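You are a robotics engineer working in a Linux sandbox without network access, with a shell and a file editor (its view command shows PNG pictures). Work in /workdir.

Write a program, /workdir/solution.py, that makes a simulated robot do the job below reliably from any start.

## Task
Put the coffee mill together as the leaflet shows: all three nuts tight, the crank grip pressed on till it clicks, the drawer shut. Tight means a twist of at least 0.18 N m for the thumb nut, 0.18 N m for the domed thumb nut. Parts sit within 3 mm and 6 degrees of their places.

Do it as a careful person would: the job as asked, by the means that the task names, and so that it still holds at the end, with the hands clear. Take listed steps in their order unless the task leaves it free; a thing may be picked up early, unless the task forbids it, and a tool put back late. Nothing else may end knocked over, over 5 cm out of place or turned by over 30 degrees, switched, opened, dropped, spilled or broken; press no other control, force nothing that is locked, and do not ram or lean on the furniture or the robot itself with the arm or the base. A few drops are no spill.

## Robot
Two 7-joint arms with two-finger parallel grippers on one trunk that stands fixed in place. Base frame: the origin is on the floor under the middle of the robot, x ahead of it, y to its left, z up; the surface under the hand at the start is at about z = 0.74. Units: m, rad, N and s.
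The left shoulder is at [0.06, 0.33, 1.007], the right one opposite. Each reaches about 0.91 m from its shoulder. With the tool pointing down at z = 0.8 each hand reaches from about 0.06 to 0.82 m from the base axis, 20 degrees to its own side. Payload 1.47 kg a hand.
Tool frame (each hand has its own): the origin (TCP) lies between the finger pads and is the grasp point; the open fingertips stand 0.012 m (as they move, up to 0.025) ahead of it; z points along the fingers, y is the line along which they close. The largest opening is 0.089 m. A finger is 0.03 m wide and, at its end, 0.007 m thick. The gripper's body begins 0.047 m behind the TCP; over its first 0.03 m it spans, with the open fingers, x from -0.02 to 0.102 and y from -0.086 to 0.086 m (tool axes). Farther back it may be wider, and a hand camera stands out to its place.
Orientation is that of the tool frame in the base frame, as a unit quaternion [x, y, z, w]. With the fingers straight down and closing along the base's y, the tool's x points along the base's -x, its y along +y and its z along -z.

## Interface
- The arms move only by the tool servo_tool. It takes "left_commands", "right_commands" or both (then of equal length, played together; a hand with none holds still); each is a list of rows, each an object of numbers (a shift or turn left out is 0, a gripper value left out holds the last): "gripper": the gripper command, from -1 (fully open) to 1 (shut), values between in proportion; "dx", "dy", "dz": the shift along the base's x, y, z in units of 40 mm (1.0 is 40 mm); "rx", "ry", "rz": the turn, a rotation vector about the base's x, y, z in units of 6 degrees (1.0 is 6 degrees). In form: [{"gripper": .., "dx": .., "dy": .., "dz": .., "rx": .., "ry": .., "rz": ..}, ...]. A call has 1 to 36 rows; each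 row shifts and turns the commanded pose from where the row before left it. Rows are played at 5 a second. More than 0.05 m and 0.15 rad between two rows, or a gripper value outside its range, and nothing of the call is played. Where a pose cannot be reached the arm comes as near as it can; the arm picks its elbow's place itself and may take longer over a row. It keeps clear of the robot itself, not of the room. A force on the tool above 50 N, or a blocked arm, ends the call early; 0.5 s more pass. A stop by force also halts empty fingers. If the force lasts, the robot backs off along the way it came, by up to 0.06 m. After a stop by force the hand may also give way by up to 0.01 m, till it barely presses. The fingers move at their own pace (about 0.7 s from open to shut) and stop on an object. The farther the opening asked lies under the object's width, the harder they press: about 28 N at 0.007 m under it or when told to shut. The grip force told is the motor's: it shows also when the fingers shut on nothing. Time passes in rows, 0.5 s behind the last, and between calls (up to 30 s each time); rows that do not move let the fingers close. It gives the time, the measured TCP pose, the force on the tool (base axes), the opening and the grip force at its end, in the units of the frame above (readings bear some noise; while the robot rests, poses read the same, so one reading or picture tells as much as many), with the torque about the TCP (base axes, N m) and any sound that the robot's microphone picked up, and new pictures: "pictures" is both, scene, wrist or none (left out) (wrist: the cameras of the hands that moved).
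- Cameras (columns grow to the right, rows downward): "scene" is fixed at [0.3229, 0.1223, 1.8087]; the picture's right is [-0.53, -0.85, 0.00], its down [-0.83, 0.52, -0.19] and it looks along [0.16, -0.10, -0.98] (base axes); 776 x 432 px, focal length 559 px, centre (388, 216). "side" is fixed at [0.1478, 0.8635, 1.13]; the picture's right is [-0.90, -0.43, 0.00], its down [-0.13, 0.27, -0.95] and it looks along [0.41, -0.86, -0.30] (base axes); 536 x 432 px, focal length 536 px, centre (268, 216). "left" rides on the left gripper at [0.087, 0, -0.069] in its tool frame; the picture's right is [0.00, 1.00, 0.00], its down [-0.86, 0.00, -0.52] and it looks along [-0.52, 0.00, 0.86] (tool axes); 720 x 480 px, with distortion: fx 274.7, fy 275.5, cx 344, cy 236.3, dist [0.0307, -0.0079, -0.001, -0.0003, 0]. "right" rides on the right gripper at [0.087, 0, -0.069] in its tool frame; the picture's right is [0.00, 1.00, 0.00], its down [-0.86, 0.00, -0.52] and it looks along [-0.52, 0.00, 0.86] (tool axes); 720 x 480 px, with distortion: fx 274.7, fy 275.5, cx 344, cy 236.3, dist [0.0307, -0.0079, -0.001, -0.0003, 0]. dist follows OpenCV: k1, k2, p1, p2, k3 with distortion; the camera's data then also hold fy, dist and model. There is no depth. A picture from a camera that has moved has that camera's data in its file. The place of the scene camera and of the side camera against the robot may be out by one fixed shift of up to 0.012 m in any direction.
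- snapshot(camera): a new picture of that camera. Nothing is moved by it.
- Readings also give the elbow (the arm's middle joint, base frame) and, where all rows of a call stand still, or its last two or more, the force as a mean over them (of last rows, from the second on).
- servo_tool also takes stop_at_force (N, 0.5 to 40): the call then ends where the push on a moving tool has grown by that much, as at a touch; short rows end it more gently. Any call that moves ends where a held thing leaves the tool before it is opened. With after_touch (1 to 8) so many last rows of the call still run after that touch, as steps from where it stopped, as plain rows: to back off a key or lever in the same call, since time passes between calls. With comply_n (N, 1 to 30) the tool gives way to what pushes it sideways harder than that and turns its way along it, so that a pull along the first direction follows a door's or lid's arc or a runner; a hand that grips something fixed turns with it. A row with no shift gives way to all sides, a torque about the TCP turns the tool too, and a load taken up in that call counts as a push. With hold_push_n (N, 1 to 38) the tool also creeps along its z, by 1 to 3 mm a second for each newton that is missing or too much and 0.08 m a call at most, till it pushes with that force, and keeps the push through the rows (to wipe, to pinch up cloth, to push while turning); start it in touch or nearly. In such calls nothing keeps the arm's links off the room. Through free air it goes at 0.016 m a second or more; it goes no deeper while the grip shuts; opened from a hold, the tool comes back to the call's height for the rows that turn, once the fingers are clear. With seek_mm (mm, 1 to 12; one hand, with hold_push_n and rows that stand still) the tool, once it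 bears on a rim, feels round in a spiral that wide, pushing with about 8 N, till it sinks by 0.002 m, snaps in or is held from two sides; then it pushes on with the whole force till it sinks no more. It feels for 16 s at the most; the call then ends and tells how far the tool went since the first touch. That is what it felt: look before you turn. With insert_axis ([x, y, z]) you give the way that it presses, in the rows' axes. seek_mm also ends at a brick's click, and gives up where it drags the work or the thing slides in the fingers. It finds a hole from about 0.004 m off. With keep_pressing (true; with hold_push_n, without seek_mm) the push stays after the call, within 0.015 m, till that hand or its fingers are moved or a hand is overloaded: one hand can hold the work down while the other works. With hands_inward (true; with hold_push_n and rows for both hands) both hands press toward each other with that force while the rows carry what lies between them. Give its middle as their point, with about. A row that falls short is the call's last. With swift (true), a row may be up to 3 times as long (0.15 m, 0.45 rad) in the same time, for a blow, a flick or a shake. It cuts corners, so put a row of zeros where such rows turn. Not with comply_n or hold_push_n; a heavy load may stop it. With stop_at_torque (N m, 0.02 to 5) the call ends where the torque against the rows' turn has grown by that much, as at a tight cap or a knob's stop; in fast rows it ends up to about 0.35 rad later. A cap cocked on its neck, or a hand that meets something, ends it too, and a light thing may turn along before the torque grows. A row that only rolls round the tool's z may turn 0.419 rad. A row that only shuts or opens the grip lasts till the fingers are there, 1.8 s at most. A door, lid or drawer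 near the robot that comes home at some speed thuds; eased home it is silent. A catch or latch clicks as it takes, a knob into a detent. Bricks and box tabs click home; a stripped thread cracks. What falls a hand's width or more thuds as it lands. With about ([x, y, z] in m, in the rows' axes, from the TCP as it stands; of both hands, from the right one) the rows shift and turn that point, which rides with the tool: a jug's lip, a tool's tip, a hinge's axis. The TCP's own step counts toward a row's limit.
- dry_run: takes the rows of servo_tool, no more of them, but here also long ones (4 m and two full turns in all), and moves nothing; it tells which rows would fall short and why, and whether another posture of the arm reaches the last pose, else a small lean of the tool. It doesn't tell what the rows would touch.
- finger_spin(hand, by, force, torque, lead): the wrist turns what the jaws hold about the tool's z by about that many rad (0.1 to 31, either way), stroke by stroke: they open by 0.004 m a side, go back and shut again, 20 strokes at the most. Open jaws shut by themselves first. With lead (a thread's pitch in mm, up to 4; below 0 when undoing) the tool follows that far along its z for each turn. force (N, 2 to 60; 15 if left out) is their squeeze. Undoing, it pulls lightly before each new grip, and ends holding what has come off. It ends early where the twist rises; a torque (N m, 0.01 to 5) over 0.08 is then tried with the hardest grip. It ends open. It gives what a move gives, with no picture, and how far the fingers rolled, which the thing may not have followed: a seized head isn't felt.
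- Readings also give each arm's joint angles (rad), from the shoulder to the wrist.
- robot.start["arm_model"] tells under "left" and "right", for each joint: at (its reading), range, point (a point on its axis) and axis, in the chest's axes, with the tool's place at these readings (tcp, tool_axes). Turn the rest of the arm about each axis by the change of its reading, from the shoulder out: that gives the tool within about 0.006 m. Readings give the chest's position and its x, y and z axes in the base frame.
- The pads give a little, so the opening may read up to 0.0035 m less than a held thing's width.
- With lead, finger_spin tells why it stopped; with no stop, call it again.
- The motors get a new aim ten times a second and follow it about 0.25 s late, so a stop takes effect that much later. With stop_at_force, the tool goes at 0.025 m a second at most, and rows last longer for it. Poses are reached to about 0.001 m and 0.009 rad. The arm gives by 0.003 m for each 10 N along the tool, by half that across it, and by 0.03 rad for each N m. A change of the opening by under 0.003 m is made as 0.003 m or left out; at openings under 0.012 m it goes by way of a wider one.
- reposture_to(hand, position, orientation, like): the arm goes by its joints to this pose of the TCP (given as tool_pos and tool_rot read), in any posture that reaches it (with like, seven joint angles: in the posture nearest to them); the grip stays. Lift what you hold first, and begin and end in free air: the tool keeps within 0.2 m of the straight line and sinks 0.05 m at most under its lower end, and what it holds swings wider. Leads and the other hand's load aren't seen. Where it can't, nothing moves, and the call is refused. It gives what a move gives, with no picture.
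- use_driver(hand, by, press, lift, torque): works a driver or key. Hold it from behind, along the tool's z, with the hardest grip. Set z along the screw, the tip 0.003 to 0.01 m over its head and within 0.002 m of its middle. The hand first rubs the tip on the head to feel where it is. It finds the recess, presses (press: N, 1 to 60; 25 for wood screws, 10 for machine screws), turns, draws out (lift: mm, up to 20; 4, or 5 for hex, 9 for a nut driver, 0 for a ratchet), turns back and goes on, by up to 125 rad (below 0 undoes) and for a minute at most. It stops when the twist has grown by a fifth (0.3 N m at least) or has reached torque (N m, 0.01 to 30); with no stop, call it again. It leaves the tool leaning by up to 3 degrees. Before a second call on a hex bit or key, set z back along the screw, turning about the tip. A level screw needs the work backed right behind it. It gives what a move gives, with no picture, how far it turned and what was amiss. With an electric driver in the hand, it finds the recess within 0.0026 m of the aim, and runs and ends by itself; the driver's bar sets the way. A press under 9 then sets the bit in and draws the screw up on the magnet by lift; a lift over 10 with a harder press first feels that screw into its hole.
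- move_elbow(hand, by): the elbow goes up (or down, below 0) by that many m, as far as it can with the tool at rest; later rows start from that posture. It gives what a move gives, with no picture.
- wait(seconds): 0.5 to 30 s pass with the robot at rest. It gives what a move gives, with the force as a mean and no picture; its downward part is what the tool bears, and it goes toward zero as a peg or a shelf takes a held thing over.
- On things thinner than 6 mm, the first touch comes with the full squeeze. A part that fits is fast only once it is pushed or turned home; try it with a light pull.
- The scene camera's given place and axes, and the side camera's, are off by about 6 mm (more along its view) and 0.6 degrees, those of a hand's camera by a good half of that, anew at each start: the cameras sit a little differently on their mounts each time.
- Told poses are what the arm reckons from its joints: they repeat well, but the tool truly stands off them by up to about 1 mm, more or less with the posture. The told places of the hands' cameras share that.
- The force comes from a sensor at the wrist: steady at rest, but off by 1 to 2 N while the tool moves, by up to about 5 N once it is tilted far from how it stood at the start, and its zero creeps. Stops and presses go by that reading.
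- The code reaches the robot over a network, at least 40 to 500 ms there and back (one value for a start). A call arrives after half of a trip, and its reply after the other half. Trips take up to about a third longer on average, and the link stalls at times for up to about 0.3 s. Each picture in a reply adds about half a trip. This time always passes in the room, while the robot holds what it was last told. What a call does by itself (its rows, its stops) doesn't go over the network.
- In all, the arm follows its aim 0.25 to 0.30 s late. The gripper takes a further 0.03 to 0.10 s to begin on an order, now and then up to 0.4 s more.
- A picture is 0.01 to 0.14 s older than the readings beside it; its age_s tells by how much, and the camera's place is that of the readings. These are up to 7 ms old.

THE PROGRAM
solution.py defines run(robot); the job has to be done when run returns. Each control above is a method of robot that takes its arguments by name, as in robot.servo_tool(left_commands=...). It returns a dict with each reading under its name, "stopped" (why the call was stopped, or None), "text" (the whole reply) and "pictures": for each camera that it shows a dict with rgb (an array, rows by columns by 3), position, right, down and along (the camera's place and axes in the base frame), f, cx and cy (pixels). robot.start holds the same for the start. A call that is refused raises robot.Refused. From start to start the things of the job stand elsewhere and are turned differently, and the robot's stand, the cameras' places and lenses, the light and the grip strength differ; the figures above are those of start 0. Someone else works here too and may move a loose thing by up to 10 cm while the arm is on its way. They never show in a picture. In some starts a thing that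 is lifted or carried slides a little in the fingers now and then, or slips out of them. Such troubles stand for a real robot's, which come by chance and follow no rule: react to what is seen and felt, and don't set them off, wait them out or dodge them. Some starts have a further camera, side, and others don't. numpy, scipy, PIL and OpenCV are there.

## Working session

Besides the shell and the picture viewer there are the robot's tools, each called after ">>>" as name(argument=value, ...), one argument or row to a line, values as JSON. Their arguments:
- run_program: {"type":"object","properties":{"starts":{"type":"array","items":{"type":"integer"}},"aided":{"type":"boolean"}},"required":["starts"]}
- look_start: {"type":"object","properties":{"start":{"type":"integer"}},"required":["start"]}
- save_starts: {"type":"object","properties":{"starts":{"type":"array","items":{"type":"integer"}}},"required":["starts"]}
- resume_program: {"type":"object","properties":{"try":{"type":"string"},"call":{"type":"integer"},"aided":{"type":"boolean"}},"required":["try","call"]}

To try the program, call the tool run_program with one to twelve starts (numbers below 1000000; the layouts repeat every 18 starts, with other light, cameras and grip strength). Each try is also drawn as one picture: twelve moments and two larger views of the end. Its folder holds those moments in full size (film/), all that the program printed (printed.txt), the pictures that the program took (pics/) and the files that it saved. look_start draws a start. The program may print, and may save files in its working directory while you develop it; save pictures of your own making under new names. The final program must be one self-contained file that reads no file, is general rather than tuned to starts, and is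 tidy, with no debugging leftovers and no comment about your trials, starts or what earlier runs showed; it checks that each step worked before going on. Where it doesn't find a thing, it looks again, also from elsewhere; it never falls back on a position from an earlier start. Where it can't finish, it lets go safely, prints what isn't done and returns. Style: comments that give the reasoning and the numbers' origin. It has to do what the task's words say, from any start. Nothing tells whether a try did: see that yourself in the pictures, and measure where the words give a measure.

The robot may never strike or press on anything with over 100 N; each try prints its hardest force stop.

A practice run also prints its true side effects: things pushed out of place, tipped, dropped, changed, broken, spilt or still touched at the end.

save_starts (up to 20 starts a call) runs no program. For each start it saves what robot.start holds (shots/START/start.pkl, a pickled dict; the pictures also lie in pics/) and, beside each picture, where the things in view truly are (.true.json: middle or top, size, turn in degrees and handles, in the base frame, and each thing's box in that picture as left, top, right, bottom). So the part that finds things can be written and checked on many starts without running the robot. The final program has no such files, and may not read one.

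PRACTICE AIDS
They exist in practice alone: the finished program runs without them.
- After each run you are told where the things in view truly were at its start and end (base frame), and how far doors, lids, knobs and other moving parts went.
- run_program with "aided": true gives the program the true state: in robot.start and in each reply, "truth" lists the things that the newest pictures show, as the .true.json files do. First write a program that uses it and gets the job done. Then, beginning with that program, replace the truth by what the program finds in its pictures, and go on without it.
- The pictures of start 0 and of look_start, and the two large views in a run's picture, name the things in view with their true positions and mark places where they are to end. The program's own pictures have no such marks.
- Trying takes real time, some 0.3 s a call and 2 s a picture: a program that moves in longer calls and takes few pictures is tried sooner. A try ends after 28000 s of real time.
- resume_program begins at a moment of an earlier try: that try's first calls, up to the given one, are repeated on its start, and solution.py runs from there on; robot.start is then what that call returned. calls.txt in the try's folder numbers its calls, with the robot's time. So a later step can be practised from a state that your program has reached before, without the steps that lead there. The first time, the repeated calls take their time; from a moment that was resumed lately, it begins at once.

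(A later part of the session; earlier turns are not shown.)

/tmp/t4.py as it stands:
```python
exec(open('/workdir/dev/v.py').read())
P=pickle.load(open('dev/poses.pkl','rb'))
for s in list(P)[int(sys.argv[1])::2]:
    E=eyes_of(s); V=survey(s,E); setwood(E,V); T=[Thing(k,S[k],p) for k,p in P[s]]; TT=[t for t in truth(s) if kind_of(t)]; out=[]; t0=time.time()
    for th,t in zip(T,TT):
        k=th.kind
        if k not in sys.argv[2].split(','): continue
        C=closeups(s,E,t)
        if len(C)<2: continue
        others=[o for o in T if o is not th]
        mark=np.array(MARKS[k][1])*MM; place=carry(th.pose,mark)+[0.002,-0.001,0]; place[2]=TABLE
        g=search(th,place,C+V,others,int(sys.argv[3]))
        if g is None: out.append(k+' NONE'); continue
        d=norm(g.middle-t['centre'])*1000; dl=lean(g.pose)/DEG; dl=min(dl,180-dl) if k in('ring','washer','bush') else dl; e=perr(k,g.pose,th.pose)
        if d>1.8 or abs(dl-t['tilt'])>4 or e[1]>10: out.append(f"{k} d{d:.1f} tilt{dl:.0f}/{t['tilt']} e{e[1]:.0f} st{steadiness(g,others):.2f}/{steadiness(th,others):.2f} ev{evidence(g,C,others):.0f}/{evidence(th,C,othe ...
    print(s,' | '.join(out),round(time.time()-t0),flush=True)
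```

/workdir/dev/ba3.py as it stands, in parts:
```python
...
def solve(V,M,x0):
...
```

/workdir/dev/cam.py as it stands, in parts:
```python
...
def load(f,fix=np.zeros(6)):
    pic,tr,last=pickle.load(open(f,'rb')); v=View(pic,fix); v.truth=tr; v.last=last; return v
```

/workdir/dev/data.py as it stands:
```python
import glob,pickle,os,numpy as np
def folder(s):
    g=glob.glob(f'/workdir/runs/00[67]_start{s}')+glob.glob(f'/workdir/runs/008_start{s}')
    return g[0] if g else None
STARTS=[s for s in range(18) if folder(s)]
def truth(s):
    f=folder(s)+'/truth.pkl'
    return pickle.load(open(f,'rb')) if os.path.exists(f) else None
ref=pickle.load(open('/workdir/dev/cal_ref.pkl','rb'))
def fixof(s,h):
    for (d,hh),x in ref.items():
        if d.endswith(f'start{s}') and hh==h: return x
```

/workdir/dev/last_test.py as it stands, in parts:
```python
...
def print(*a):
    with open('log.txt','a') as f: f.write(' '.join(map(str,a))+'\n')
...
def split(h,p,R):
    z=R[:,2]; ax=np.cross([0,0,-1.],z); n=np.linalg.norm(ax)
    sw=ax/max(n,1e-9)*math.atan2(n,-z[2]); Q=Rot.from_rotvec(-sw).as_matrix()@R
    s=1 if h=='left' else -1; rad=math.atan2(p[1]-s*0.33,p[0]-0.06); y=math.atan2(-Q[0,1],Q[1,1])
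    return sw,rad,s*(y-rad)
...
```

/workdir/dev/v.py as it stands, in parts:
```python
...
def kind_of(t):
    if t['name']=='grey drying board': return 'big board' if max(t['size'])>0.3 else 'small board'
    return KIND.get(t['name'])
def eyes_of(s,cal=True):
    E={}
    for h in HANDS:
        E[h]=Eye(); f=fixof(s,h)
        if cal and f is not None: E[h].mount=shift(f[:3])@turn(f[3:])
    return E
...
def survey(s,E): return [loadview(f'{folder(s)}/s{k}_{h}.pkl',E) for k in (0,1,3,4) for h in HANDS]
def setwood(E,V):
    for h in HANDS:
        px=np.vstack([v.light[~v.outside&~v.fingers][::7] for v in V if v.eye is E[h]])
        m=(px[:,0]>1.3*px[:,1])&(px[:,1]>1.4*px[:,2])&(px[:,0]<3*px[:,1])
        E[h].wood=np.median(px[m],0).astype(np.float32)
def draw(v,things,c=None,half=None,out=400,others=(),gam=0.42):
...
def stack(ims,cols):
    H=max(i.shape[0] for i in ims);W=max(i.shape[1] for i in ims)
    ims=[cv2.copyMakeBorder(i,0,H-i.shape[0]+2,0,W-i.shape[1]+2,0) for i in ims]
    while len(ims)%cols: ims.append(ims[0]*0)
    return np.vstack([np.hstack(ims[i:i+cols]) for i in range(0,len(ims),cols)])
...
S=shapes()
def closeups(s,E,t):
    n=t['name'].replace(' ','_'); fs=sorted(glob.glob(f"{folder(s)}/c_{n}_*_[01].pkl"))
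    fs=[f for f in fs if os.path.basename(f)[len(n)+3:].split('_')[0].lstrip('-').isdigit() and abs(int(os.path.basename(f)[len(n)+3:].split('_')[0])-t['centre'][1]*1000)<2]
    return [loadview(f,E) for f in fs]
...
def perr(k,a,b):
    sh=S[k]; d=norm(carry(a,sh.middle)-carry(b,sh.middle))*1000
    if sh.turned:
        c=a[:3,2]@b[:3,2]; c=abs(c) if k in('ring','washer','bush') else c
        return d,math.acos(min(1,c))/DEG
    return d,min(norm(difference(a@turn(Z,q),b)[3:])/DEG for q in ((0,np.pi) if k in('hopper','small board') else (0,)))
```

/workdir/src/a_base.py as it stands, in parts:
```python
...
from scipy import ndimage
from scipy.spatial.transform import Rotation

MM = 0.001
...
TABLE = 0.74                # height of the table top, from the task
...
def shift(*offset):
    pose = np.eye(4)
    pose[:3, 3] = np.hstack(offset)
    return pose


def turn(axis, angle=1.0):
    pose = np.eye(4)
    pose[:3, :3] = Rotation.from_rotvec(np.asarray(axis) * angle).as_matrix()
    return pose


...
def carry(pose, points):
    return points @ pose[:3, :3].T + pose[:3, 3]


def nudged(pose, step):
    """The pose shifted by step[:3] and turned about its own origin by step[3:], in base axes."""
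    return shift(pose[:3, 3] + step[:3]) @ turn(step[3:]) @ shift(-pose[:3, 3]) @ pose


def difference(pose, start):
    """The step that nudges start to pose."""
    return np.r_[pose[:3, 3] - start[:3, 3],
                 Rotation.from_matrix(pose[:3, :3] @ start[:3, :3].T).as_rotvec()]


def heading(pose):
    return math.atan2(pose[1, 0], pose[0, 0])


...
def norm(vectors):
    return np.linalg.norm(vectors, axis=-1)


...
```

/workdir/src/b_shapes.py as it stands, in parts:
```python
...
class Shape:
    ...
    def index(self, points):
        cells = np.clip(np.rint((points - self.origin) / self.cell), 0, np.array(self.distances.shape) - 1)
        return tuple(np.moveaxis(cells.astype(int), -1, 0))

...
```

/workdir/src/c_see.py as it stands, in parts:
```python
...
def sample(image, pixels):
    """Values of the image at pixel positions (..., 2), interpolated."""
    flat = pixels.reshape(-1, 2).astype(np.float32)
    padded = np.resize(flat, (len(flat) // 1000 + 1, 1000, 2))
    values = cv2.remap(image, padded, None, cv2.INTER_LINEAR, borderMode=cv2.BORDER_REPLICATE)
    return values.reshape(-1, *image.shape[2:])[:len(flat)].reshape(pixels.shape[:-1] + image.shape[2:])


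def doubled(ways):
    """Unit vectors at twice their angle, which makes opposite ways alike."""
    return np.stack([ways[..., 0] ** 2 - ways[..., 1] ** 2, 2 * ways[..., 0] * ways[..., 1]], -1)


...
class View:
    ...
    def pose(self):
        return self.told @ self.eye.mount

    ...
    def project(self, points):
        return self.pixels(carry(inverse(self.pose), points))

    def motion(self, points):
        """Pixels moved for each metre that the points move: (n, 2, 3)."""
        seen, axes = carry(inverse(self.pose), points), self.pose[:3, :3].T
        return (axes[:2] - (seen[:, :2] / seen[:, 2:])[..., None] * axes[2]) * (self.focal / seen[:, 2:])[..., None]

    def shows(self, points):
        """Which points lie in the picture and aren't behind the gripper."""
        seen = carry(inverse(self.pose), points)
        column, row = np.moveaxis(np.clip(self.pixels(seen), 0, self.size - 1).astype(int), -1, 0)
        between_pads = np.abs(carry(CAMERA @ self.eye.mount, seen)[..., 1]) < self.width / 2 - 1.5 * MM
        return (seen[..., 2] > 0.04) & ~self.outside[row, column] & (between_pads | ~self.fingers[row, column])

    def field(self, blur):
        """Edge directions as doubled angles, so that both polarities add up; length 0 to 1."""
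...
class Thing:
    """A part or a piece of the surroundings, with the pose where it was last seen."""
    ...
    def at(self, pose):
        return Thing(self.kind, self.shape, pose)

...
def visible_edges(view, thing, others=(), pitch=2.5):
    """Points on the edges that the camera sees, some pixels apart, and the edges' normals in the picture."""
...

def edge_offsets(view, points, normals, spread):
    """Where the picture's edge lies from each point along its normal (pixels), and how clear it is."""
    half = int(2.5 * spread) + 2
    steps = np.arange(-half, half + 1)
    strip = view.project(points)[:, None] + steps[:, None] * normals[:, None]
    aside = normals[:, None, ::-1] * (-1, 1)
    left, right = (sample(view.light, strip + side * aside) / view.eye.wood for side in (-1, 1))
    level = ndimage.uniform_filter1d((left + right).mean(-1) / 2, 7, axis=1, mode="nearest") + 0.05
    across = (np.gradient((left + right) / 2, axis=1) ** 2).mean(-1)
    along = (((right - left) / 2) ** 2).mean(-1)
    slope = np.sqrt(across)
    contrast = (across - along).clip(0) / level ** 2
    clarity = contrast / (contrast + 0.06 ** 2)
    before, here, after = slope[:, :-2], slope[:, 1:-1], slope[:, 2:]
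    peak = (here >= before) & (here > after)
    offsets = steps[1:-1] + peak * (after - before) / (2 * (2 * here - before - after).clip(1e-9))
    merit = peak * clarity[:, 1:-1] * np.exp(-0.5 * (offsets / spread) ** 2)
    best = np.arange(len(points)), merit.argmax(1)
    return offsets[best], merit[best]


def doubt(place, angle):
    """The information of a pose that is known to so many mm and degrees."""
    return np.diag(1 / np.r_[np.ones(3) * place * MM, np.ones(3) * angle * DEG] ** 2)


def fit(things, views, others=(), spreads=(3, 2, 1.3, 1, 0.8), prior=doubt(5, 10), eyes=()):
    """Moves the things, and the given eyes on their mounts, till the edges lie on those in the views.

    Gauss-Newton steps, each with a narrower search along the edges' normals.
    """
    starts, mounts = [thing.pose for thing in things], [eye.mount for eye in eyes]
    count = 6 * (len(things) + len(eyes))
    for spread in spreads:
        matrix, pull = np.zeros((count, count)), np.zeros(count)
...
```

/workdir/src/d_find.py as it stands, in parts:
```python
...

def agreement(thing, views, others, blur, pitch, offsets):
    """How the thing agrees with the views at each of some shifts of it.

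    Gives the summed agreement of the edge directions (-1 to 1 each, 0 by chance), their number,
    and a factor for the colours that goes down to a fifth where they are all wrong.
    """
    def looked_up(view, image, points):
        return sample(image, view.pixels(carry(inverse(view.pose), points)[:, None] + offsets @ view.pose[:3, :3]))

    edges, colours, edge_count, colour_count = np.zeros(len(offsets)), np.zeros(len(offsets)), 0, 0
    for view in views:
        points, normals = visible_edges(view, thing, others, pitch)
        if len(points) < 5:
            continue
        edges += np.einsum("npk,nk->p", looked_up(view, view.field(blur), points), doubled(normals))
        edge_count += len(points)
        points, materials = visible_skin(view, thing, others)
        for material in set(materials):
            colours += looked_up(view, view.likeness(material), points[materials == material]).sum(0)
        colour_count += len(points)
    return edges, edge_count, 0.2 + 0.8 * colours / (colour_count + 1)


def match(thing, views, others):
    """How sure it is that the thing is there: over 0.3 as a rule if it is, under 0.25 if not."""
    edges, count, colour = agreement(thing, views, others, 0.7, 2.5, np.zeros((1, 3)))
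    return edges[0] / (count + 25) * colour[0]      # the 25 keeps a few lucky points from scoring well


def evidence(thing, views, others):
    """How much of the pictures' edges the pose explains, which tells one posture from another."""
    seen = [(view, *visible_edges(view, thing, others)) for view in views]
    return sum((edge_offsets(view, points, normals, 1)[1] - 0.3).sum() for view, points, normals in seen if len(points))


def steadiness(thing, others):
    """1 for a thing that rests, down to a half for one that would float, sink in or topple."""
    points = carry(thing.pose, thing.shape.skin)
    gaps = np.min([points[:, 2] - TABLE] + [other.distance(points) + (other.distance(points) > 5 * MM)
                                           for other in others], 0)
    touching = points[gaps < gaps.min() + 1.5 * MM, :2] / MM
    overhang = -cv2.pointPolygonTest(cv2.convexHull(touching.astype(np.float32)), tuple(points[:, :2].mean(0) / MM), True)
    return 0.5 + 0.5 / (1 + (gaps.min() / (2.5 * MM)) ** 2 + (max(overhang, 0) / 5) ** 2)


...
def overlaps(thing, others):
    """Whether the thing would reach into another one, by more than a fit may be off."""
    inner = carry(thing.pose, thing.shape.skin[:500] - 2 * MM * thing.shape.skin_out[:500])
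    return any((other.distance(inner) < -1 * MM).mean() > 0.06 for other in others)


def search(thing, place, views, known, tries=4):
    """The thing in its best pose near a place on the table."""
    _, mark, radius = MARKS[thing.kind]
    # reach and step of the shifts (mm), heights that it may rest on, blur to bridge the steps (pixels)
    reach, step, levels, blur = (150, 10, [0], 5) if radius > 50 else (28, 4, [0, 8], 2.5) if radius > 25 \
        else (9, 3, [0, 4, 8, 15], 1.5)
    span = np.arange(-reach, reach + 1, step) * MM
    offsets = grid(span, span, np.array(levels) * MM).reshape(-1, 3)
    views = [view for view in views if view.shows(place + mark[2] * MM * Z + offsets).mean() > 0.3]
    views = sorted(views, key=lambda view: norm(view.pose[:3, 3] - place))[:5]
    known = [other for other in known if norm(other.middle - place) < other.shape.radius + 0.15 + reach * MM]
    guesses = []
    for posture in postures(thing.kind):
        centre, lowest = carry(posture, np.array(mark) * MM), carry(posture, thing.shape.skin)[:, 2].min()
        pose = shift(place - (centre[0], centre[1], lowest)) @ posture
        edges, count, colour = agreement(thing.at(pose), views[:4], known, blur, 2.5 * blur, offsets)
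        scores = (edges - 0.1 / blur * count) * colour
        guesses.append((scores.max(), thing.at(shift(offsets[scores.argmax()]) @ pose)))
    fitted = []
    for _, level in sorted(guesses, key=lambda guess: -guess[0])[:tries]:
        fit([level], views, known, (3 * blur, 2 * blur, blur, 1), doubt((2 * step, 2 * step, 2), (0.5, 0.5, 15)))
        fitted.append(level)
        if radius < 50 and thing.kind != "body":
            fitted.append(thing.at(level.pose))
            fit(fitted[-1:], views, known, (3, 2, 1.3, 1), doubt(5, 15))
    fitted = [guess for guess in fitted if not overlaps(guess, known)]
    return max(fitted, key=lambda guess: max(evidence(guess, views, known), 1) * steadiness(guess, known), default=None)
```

```bash
cd /workdir; python - <<'EOF'
f='src/c_see.py'; s=open(f).read()
a=s.index('def edge_offsets('); b=s.index('def doubt(')
s=s[:a]+'''def edges_across(view, points, normals, half):
    """The picture's edges along each point's normal: how many pixels off, and how clear (0 to 1)."""
    steps = np.arange(-half - 1, half + 2)
    strip = view.project(points)[:, None] + steps[:, None] * normals[:, None]
    aside = normals[:, None, ::-1] * (-1, 1)
    left, right = (sample(view.light, strip + side * aside) / view.eye.wood for side in (-1, 1))
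    level = ndimage.uniform_filter1d((left + right).mean(-1) / 2, 7, axis=1, mode="nearest") + 0.05
    slope = np.sqrt((np.gradient((left + right) / 2, axis=1) ** 2).mean(-1))
    contrast = (slope ** 2 - (((right - left) / 2) ** 2).mean(-1)).clip(0) / level ** 2
    before, here, after = slope[:, :-2], slope[:, 1:-1], slope[:, 2:]
    peak = (here >= before) & (here > after)
    offsets = steps[1:-1] + peak * (after - before) / (2 * (2 * here - before - after).clip(1e-9))
    return offsets, peak * (contrast / (contrast + 0.06 ** 2))[:, 1:-1]


'''+s[b:]
a=s.index('def fit(')
s=s[:a]+'''def fit(things, views, others=(), spreads=(3, 1.3), prior=doubt(5, 10), eyes=()):
    """Moves the things, and the given eyes on their mounts, till the edges lie on those in the views.

    In each round every point is drawn to the picture's edges near it, within a spread that narrows
    to under a pixel. Each view may be off by half a millimetre, as the arm's told pose is. Gives the
    evidence: how much of the pictures' edges is explained, less a charge for edges that don't show.
    """
    starts, mounts = [thing.pose for thing in things], [eye.mount for eye in eyes]
    count = 6 * (len(things) + len(eyes))
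    for spread in spreads:
        rows, offsets, clarity = [], [], []
        for (k, thing), (j, view) in itertools.product(enumerate(things), enumerate(views)):
            points, normals = visible_edges(view, thing, (*things, *others))
            if len(points) < 5:
                continue
            push = np.einsum("ni,nij->nj", normals, view.motion(points))
            row, axes = np.zeros((len(points), count + 2 * len(views))), view.told[:3, :3]
            row[:, 6 * k:6 * k + 6] = np.hstack([push, np.cross(points - thing.pose[:3, 3], push)])
            row[:, count + 2 * j:count + 2 * j + 2] = push @ axes[:, :2]
            if view.eye in eyes:
                first = 6 * (len(things) + eyes.index(view.eye))
                row[:, first:first + 6] = -np.hstack([push @ axes, np.cross(points - view.pose[:3, 3], push) @ axes])
            for collected, values in zip((rows, offsets, clarity),
                                         (row, *edges_across(view, points, normals, int(2 * spread) + 3))):
                collected.append(values)
        if not rows:
            return 0
        rows, offsets, clarity = map(np.vstack, (rows, offsets, clarity))
        known = block_diag(*[prior] * len(things), *[doubt(5, 0.5)] * len(eyes), np.eye(2 * len(views)) / (0.5 * MM) ** 2)
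        moved = np.hstack([difference(thing.pose, start) for thing, start in zip(things, starts)]
                          + [difference(eye.mount, mount) for eye, mount in zip(eyes, mounts)] + [0, 0] * len(views))
        step = np.zeros(len(known))
        for width in np.geomspace(spread, 0.8, 14):
            merit = clarity * np.exp(-0.5 * ((offsets - (rows @ step)[:, None]) / width) ** 2)
            # 0.3 stands for "no edge here"; neighbouring points share their errors, so each counts a third.
            shares = merit / (merit.sum(1, keepdims=True) + 0.3) / 3
            step = np.linalg.solve(rows.T @ (rows * shares.sum(1)[:, None]) + known,
                                   rows.T @ (shares * offsets).sum(1) - known @ moved)
        for thing, change in zip(things, step[:count].reshape(-1, 6)):
            thing.pose = nudged(thing.pose, change)
        for eye, change in zip(eyes, step[:count].reshape(-1, 6)[len(things):]):
            eye.mount = nudged(eye.mount, change)
    return (merit.max(1) - 0.35).sum()
'''
open(f,'w').write(s)
f='src/a_base.py'; s=open(f).read()
s=s.replace('from scipy.spatial','from scipy.linalg import block_diag\nfrom scipy.spatial')
open(f,'w').write(s)
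f='src/d_find.py'; s=open(f).read()
a=s.index('def evidence('); b=s.index('def steadiness(')
s=s[:a]+s[b:]
a=s.index('    fitted = []')
s=s[:a]+'''    fitted = []
    for _, level in sorted(guesses, key=lambda guess: -guess[0])[:tries]:
        fitted.append((fit([level], views, known, (2 * blur, blur, 1.3), doubt((step, step, 1), (0.3, 0.3, 15))), level))
        if radius < 50 and thing.kind != "body":
            free = thing.at(level.pose)
            fitted.append((0.93 * fit([free], views, known, (2.5, 1.3), doubt(5, 15)), free))
    fitted = [(max(evidence, 1) * steadiness(guess, known), guess) for evidence, guess in fitted
              if not overlaps(guess, known)]
    search.last = fitted
    return max(fitted, key=lambda pair: pair[0], default=(0, None))[1]
'''
open(f,'w').write(s)
EOF
cat >> dev/v.py <<'EOF'
def edge_offsets(v,p,n,spread):
    o,c=edges_across(v,p,n,int(2.5*spread)+1); m=c*np.exp(-0.5*(o/spread)**2); b=np.arange(len(p)),m.argmax(1); return o[b],m[b]
def level(th,z):
    p=th.pose; th.pose=shift(p[0,3],p[1,3],z)@turn(Z,heading(p))
EOF
python - <<'EOF'
f='/tmp/t4.py'; s=open(f).read()
s=s.replace("    for th,t in zip(T,TT):\n","    for th in T:\n        if 'board' in th.kind or th.kind=='body': level(th,TABLE)\n    for th,t in zip(T,TT):\n")
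s=s.replace(""" st{steadiness(g,others):.2f}/{steadiness(th,others):.2f} ev{evidence(g,C,others):.0f}/{evidence(th,C,others):.0f}""",""" st{steadiness(g,others):.2f} ev{max(a for a,b in search.last):.0f}/{max([a for a,b in search.last if perr(k,b.pose,th.pose)[1]<8 and perr(k,b.pose,th.pose)[0]<2.5]+[0]):.0f}""").replace('d>1.8','d>2.3')
open(f,'w').write(s)
EOF
export OMP_NUM_THREADS=1 OPENBLAS_NUM_THREADS=1; for i in 0 1; do python /tmp/t4.py $i nut,bush,dome,grip,crank,washer,ring,spindle,drawer,hopper,body 16 > /tmp/o$i 2>&1 & done; wait; cat /tmp/o0 /tmp/o1
```

```text
0 hopper d1.6 tilt0/0 e90 st0.93 ev387/311 | nut d0.7 tilt5/0 e3 st0.93 ev100/100 31
2 drawer d2.5 tilt1/0 e0 st0.93 ev448/448 | dome d2.1 tilt180/173 e7 st0.91 ev70/70 32
4  32
6 drawer d2.8 tilt0/0 e1 st0.93 ev458/458 | nut d1.0 tilt4/0 e2 st0.93 ev91/91 35
8 body d0.4 tilt0/0 e180 st0.99 ev639/636 | spindle d3.8 tilt102/101 e3 st0.77 ev8/0 | nut d0.9 tilt4/0 e4 st0.93 ev114/114 33
10 body d0.6 tilt0/0 e180 st0.98 ev680/678 | drawer d2.7 tilt1/0 e1 st0.93 ev546/546 | nut d4.4 tilt15/90 e76 st0.88 ev21/0 | dome d0.8 tilt5/0 e3 st0.93 ev29/29 32
12 body d0.5 tilt0/0 e180 st0.99 ev739/738 | spindle d3.4 tilt101/101 e5 st0.93 ev1/1 | hopper d1.2 tilt0/0 e90 st0.93 ev330/280 | dome d1.4 tilt7/0 e9 st0.90 ev36/0 32
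16 ring d0.9 tilt10/14 e4 st0.93 ev232/232 | washer d0.2 tilt4/0 e3 st0.93 ev145/145 | nut d4.8 tilt28/90 e88 st0.93 ev11/0 | nut d1.1 tilt4/0 e3 st0.93 ev114/114 34
1 body d2.3 tilt0/0 e180 st0.97 ev665/631 | nut d1.6 tilt4/0 e2 st0.93 ev95/95 32
3 hopper d1.2 tilt0/0 e90 st0.93 ev327/300 | washer d1.3 tilt6/0 e5 st0.79 ev103/103 | drawer d2.9 tilt1/0 e0 st0.93 ev463/463 | nut d1.5 tilt5/0 e5 st0.93 ev101/101 33
5 nut d4.7 tilt90/90 e179 st0.97 ev38/0 31
7 hopper d0.5 tilt0/0 e90 st0.93 ev485/375 | drawer d3.2 tilt1/0 e1 st0.70 ev210/210 | nut d1.1 tilt5/0 e4 st0.93 ev89/89 | nut d0.8 tilt5/0 e1 st0.93 ev110/110 38
9 body d1.4 tilt0/0 e180 st0.97 ev553/552 | nut d0.7 tilt5/0 e2 st0.93 ev93/93 | dome d0.4 tilt180/173 e4 st1.00 ev92/92 32
11 nut d0.7 tilt5/0 e1 st0.89 ev103/103 33
13 drawer d18.2 tilt0/0 e180 st0.93 ev222/209 33
17 washer d1.1 tilt6/0 e5 st0.93 ev144/144 | drawer d3.7 tilt7/8 e2 st0.51 ev283/283 | nut d5.4 tilt8/90 e87 st0.85 ev18/0 34
```

```bash
cd /workdir; python - <<'EOF'
f='src/c_see.py'; s=open(f).read()
s=s.replace('''    count = 6 * (len(things) + len(eyes))
''','''    count = 6 * (len(things) + len(eyes))
    step = np.zeros(count + 2 * len(views))
''').replace('''        step = np.zeros(len(known))
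''','''        step[:count] = 0
''')
open(f,'w').write(s)
EOF
cat > /tmp/t6.py <<'EOF'
exec(open('/workdir/dev/v.py').read())
P=pickle.load(open('dev/poses.pkl','rb')); ims=[]
for s,k in [(int(a.split(':')[0]),a.split(':')[1]) for a in sys.argv[1].split(',')]:
    E=eyes_of(s); V=survey(s,E); setwood(E,V); T=[Thing(k,S[k],p) for k,p in P[s]]; TT=[t for t in truth(s) if kind_of(t)]
    for th in T:
        if 'board' in th.kind or th.kind=='body': level(th,TABLE)
    th,t=max([(th,t) for th,t in zip(T,TT) if th.kind==k],key=lambda p:p[1]['tilt'])
    C=closeups(s,E,t); others=[o for o in T if o is not th]
    mark=np.array(MARKS[k][1])*MM; place=carry(th.pose,mark)+[0.002,-0.001,0]; place[2]=TABLE
    g=search(th,place,C+V,others,50); W=sorted([v for v in C+V if v.shows(th.middle)],key=lambda v:norm(v.pose[:3,3]-place))[:5]
    print(s,t['centre'],'true ev',fit([th],W,others,prior=doubt(1,3)),overlaps(th,others),steadiness(th,others),'best',np.round(sorted([(a,i,*perr(k,b.pose,th.pose)) for i,(a,b) in enumerate(search.last)])[::-1][:4]).tolist())
    ims+=[draw(v,[x],out=int(sys.argv[2]),c=v.project(th.middle)) for x in (th,g) for v in W[:3]]
cv2.imwrite('view/a.png',stack(ims,6))
EOF
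python /tmp/t6.py 10:nut,16:nut,17:nut,5:nut,7:hopper 220
```

```text
10 [0.46, 0.172, 0.752] true ev 55.00285034835237 False 0.9408329741759736 best [[69.0, 82.0, 0.0, 1.0], [62.0, 54.0, 0.0, 1.0], [61.0, 66.0, 0.0, 1.0], [58.0, 55.0, 0.0, 0.0]]
16 [0.546, 0.169, 0.752] true ev 75.53348864049933 False 0.9575407392383142 best [[72.0, 38.0, 1.0, 0.0], [68.0, 64.0, 1.0, 0.0], [66.0, 65.0, 0.0, 0.0], [64.0, 39.0, 0.0, 0.0]]
17 [0.691, 0.356, 0.752] true ev 55.69222484218261 False 0.9165008091063729 best [[58.0, 54.0, 0.0, 3.0], [49.0, 55.0, 0.0, 0.0], [47.0, 73.0, 0.0, 2.0], [46.0, 50.0, 5.0, 177.0]]
5 [0.682, 0.385, 0.752] true ev 64.96905898966503 False 0.9838605354693507 best [[65.0, 60.0, 0.0, 0.0], [58.0, 61.0, 0.0, 0.0], [42.0, 76.0, 5.0, 179.0], [38.0, 30.0, 5.0, 180.0]]
7 [0.618, -0.275, 0.772] true ev 702.5816730665263 False 0.5246789503152461 best [[488.0, 58.0, 0.0, 90.0], [485.0, 28.0, 0.0, 90.0], [482.0, 32.0, 0.0, 90.0], [479.0, 18.0, 0.0, 90.0]]
```

```bash
cd /workdir; python - <<'EOF'
f='src/c_see.py'; s=open(f).read()
a=s.index('def fit(')
s=s[:a]+'''def fit(things, views, others=(), spreads=(2.5, 1), prior=doubt(5, 10), eyes=()):
    """Moves the things, and the given eyes on their mounts, till the edges lie on those in the views.

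    In each round every point is drawn to the picture's edges near it, within a spread (mm) that narrows
    to under a pixel. Each view may be off by half a millimetre, as the arm's told pose is. Gives the
    evidence: how much of the pictures' edges is explained, less a charge for edges that don't show.
    """
    starts, mounts = [thing.pose for thing in things], [eye.mount for eye in eyes]
    count = 6 * (len(things) + len(eyes))
    step = np.zeros(count + 2 * len(views))
    known = block_diag(*[prior] * len(things), *[doubt(5, 0.5)] * len(eyes), np.eye(2 * len(views)) / (0.5 * MM) ** 2)
    for spread in spreads:
        half = int(2 * spread * max(view.scale(thing.middle) for view in views for thing in things)) + 3
        found = []
        for (k, thing), (j, view) in itertools.product(enumerate(things), enumerate(views)):
            points, normals = visible_edges(view, thing, (*things, *others))
            if len(points) < 5:
                continue
            push = np.einsum("ni,nij->nj", normals, view.motion(points))
            rows, axes = np.zeros((len(points), len(step))), view.told[:3, :3]
            rows[:, 6 * k:6 * k + 6] = np.hstack([push, np.cross(points - thing.pose[:3, 3], push)])
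            rows[:, count + 2 * j:count + 2 * j + 2] = push @ axes[:, :2]
            if view.eye in eyes:
                first = 6 * (len(things) + eyes.index(view.eye))
                rows[:, first:first + 6] = -np.hstack([push @ axes, np.cross(points - view.pose[:3, 3], push) @ axes])
            found.append((rows, *edges_across(view, points, normals, half), spread * view.scale(points)[:, None]))
        if not found:
            return 0
        rows, offsets, clarity, widest = map(np.vstack, zip(*found))
        moved = np.hstack([difference(thing.pose, start) for thing, start in zip(things, starts)]
                          + [difference(eye.mount, mount) for eye, mount in zip(eyes, mounts)] + [0, 0] * len(views))
        step[:count] = 0
        for width in np.geomspace(np.maximum(widest, 1), 0.8, 14):
            merit = clarity * np.exp(-0.5 * ((offsets - (rows @ step)[:, None]) / width) ** 2)
            # 0.3 stands for "no edge here"; neighbouring points share their errors, so each counts a third.
            shares = merit / (merit.sum(1, keepdims=True) + 0.3) / 3
            step = np.linalg.solve(rows.T @ (rows * shares.sum(1)[:, None]) + known,
                                   rows.T @ (shares * offsets).sum(1) - known @ moved)
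        for thing, change in zip(things, step[:count].reshape(-1, 6)):
            thing.pose = nudged(thing.pose, change)
        for eye, change in zip(eyes, step[:count].reshape(-1, 6)[len(things):]):
            eye.mount = nudged(eye.mount, change)
    return (merit.max(1) - 0.35).sum()
'''
s=s.replace('''    def motion(self, points):''','''    def scale(self, points):
        """Pixels for each mm at the points."""
        return self.focal[0] * MM / np.maximum(norm(points - self.pose[:3, 3]), 0.08)

    def motion(self, points):''')
open(f,'w').write(s)
f='src/d_find.py'; s=open(f).read()
s=s.replace('''        points, normals = visible_edges(view, thing, others, pitch)
        if len(points) < 5:
            continue
        edges += np.einsum("npk,nk->p", looked_up(view, view.field(blur), points), doubled(normals))''','''        pixels = round(blur * view.scale(thing.middle)) or 0.7
        points, normals = visible_edges(view, thing, others, max(2.5, 2 * pixels))
        if len(points) < 5:
            continue
        edges += np.einsum("npk,nk->p", looked_up(view, view.field(pixels), points), doubled(normals))''')
s=s.replace('def agreement(thing, views, others, blur, pitch, offsets):','def agreement(thing, views, others, blur, offsets):').replace('0.7, 2.5, np.zeros','0, np.zeros').replace('blur, 2.5 * blur, offsets','blur, offsets')
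s=s.replace('''blur to bridge the steps (pixels)
    reach, step, levels, blur = (150, 10, [0], 5) if radius > 50 else (28, 4, [0, 8], 2.5) if radius > 25 \\
        else (9, 3, [0, 4, 8, 15], 1.5)''','''blur to bridge the steps
    reach, step, levels, blur = (150, 10, [0], 6) if radius > 50 else (28, 4, [0, 8], 2.2) if radius > 25 \\
        else (9, 3, [0, 4, 8, 15], 1.3)''')
s=s.replace("(2 * blur, blur, 1.3), doubt","(2 * blur, blur, 0.7), doubt").replace("(2.5, 1.3), doubt(5, 15)","(1.5, 0.7), doubt(5, 15)").replace("0.1 / blur * count","0.04 * count")
s=s.replace('''    touching = points[gaps < gaps.min() + 1.5 * MM, :2] / MM
''','''    gap = np.percentile(gaps, 0.3)
    touching = points[gaps < max(gap, 0) + 1.5 * MM, :2] / MM
''').replace("(gaps.min() / (2.5 * MM))","(gap / (3 * MM))")
open(f,'w').write(s)
EOF
sed -i 's/g=search(th,place,C+V,others,int(sys.argv\[3\]))/g=search(th,place,C+V,others,60 if k in("nut","bush","dome","grip") else 12)/; s/>4 or/>5.5 or/' /tmp/t4.py
export OMP_NUM_THREADS=1 OPENBLAS_NUM_THREADS=1; for i in 0 1; do python /tmp/t4.py $i nut,bush,dome,grip,crank,washer,ring,spindle,drawer,hopper,body 16 > /tmp/o$i 2>&1 & done; wait; cat /tmp/o0 /tmp/o1
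```

```text
0 body d1.0 tilt0/0 e180 st1.00 ev624/624 40
2 drawer d2.4 tilt1/0 e0 st0.95 ev429/429 | dome d2.1 tilt180/173 e7 st0.93 ev72/72 37
4  36
6 drawer d2.8 tilt0/0 e1 st0.95 ev463/463 36
8 spindle d3.8 tilt102/101 e3 st0.88 ev11/0 34
10 body d0.6 tilt0/0 e180 st0.99 ev685/684 | drawer d3.3 tilt1/0 e2 st0.75 ev431/431 | nut d1.0 tilt6/0 e5 st0.95 ev104/104 35
12 spindle d3.4 tilt101/101 e6 st0.95 ev4/1 34
16  38
1 body d2.3 tilt0/0 e180 st0.98 ev673/641 39
3 drawer d2.9 tilt1/0 e0 st0.95 ev476/476 38
5  34
7 drawer d2.5 tilt1/0 e1 st0.75 ev224/224 | dome d1.1 tilt173/9 e176 st0.95 ev72/70 38
9 body d1.4 tilt0/0 e180 st0.98 ev559/559 | dome d0.4 tilt180/173 e4 st1.00 ev92/92 35
11  34
13  36
17 washer d1.1 tilt6/0 e4 st0.95 ev152/152 | drawer d3.8 tilt7/8 e2 st0.95 ev528/528 37
```

```bash
cd /workdir; python /tmp/t6.py 8:spindle,12:spindle,6:spindle 300; python - <<'EOF'
import cv2; a=cv2.imread('/workdir/view/a.png'); import numpy as np; cv2.imwrite('/workdir/view/a.png',np.hstack([a[:,:604],a[:,906:1510]]))
EOF
```

```text
8 [0.367, -0.004, 0.754] true ev 24.368208217222126 False 0.9473586563673311 best [[11.0, 9.0, 5.0, 4.0], [2.0, 7.0, 2.0, 1.0], [1.0, 58.0, 81.0, 131.0], [1.0, 74.0, 96.0, 156.0]]
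12 [0.469, 0.023, 0.754] true ev -31.323694135640743 False 0.9499999957252294 best [[4.0, 3.0, 6.0, 3.0], [1.0, 73.0, 66.0, 88.0], [1.0, 35.0, 70.0, 100.0], [1.0, 34.0, 69.0, 101.0]]
6 [0.608, 0.127, 0.754] true ev 49.032417766404606 False 0.9194155422721342 best [[26.0, 3.0, 2.0, 3.0], [25.0, 1.0, 2.0, 3.0], [25.0, 5.0, 2.0, 3.0], [23.0, 9.0, 3.0, 3.0]]
```

View /workdir/view/a.png

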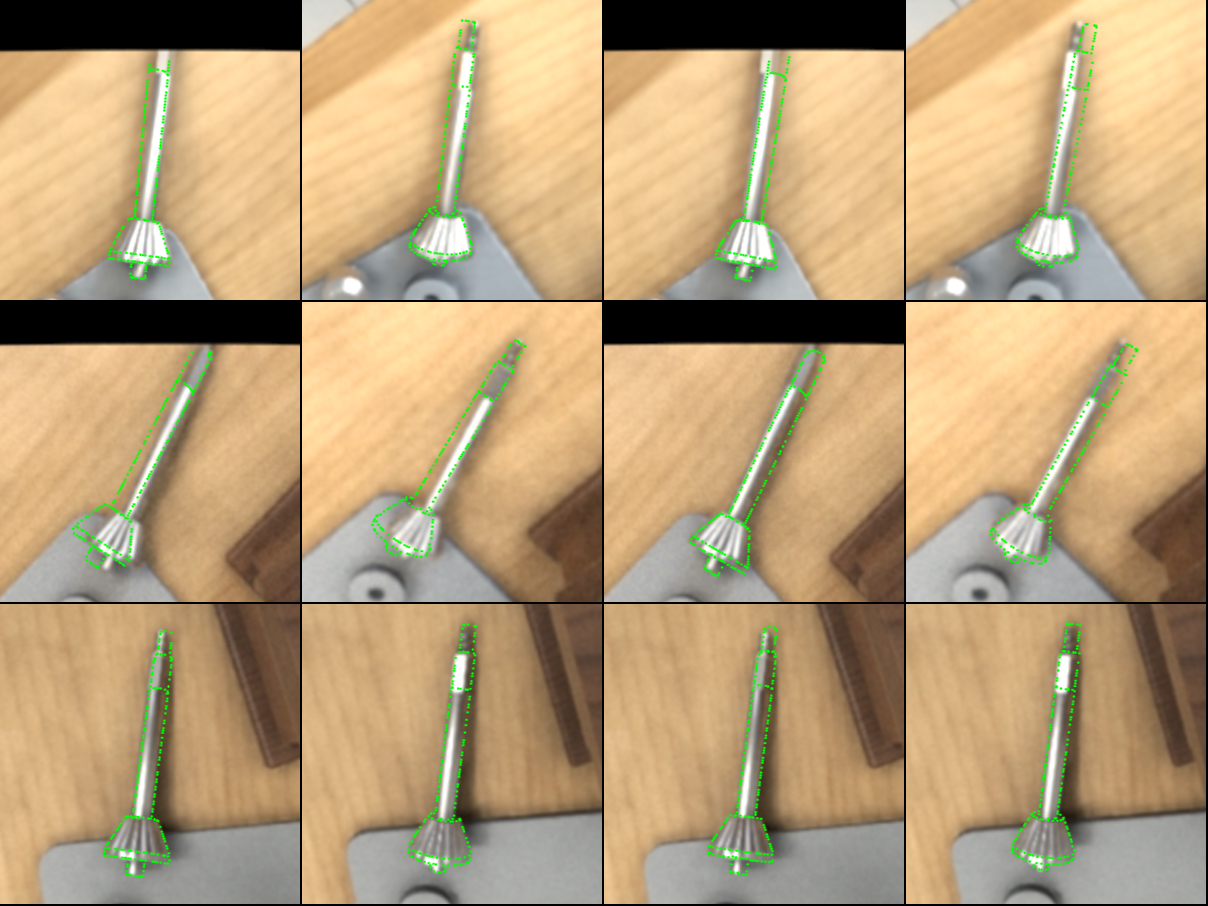

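```bash
cd /workdir; ls; ls src dev; wc -l src/*.py
```

```text
dev
pics
runs
shots
solution.py
src
start0
view
dev:
ba.py
ba2.py
ba3.py
cal_ref.pkl
cam.py
data.py
dims.py
e1.py
e2.py
fing.py
fing2.py
last_test.py
lay.py
lg.sh
lib0.py
lib1.py
m0.py
m1.py
mont.py
poses.pkl
rect.py
sheet.py
t1.py
t2.py
truth.py
v.py

src:
a_base.py
b_shapes.py
c_see.py
d_find.py
   76 src/a_base.py
  154 src/b_shapes.py
  261 src/c_see.py
  156 src/d_find.py
  647 total
```

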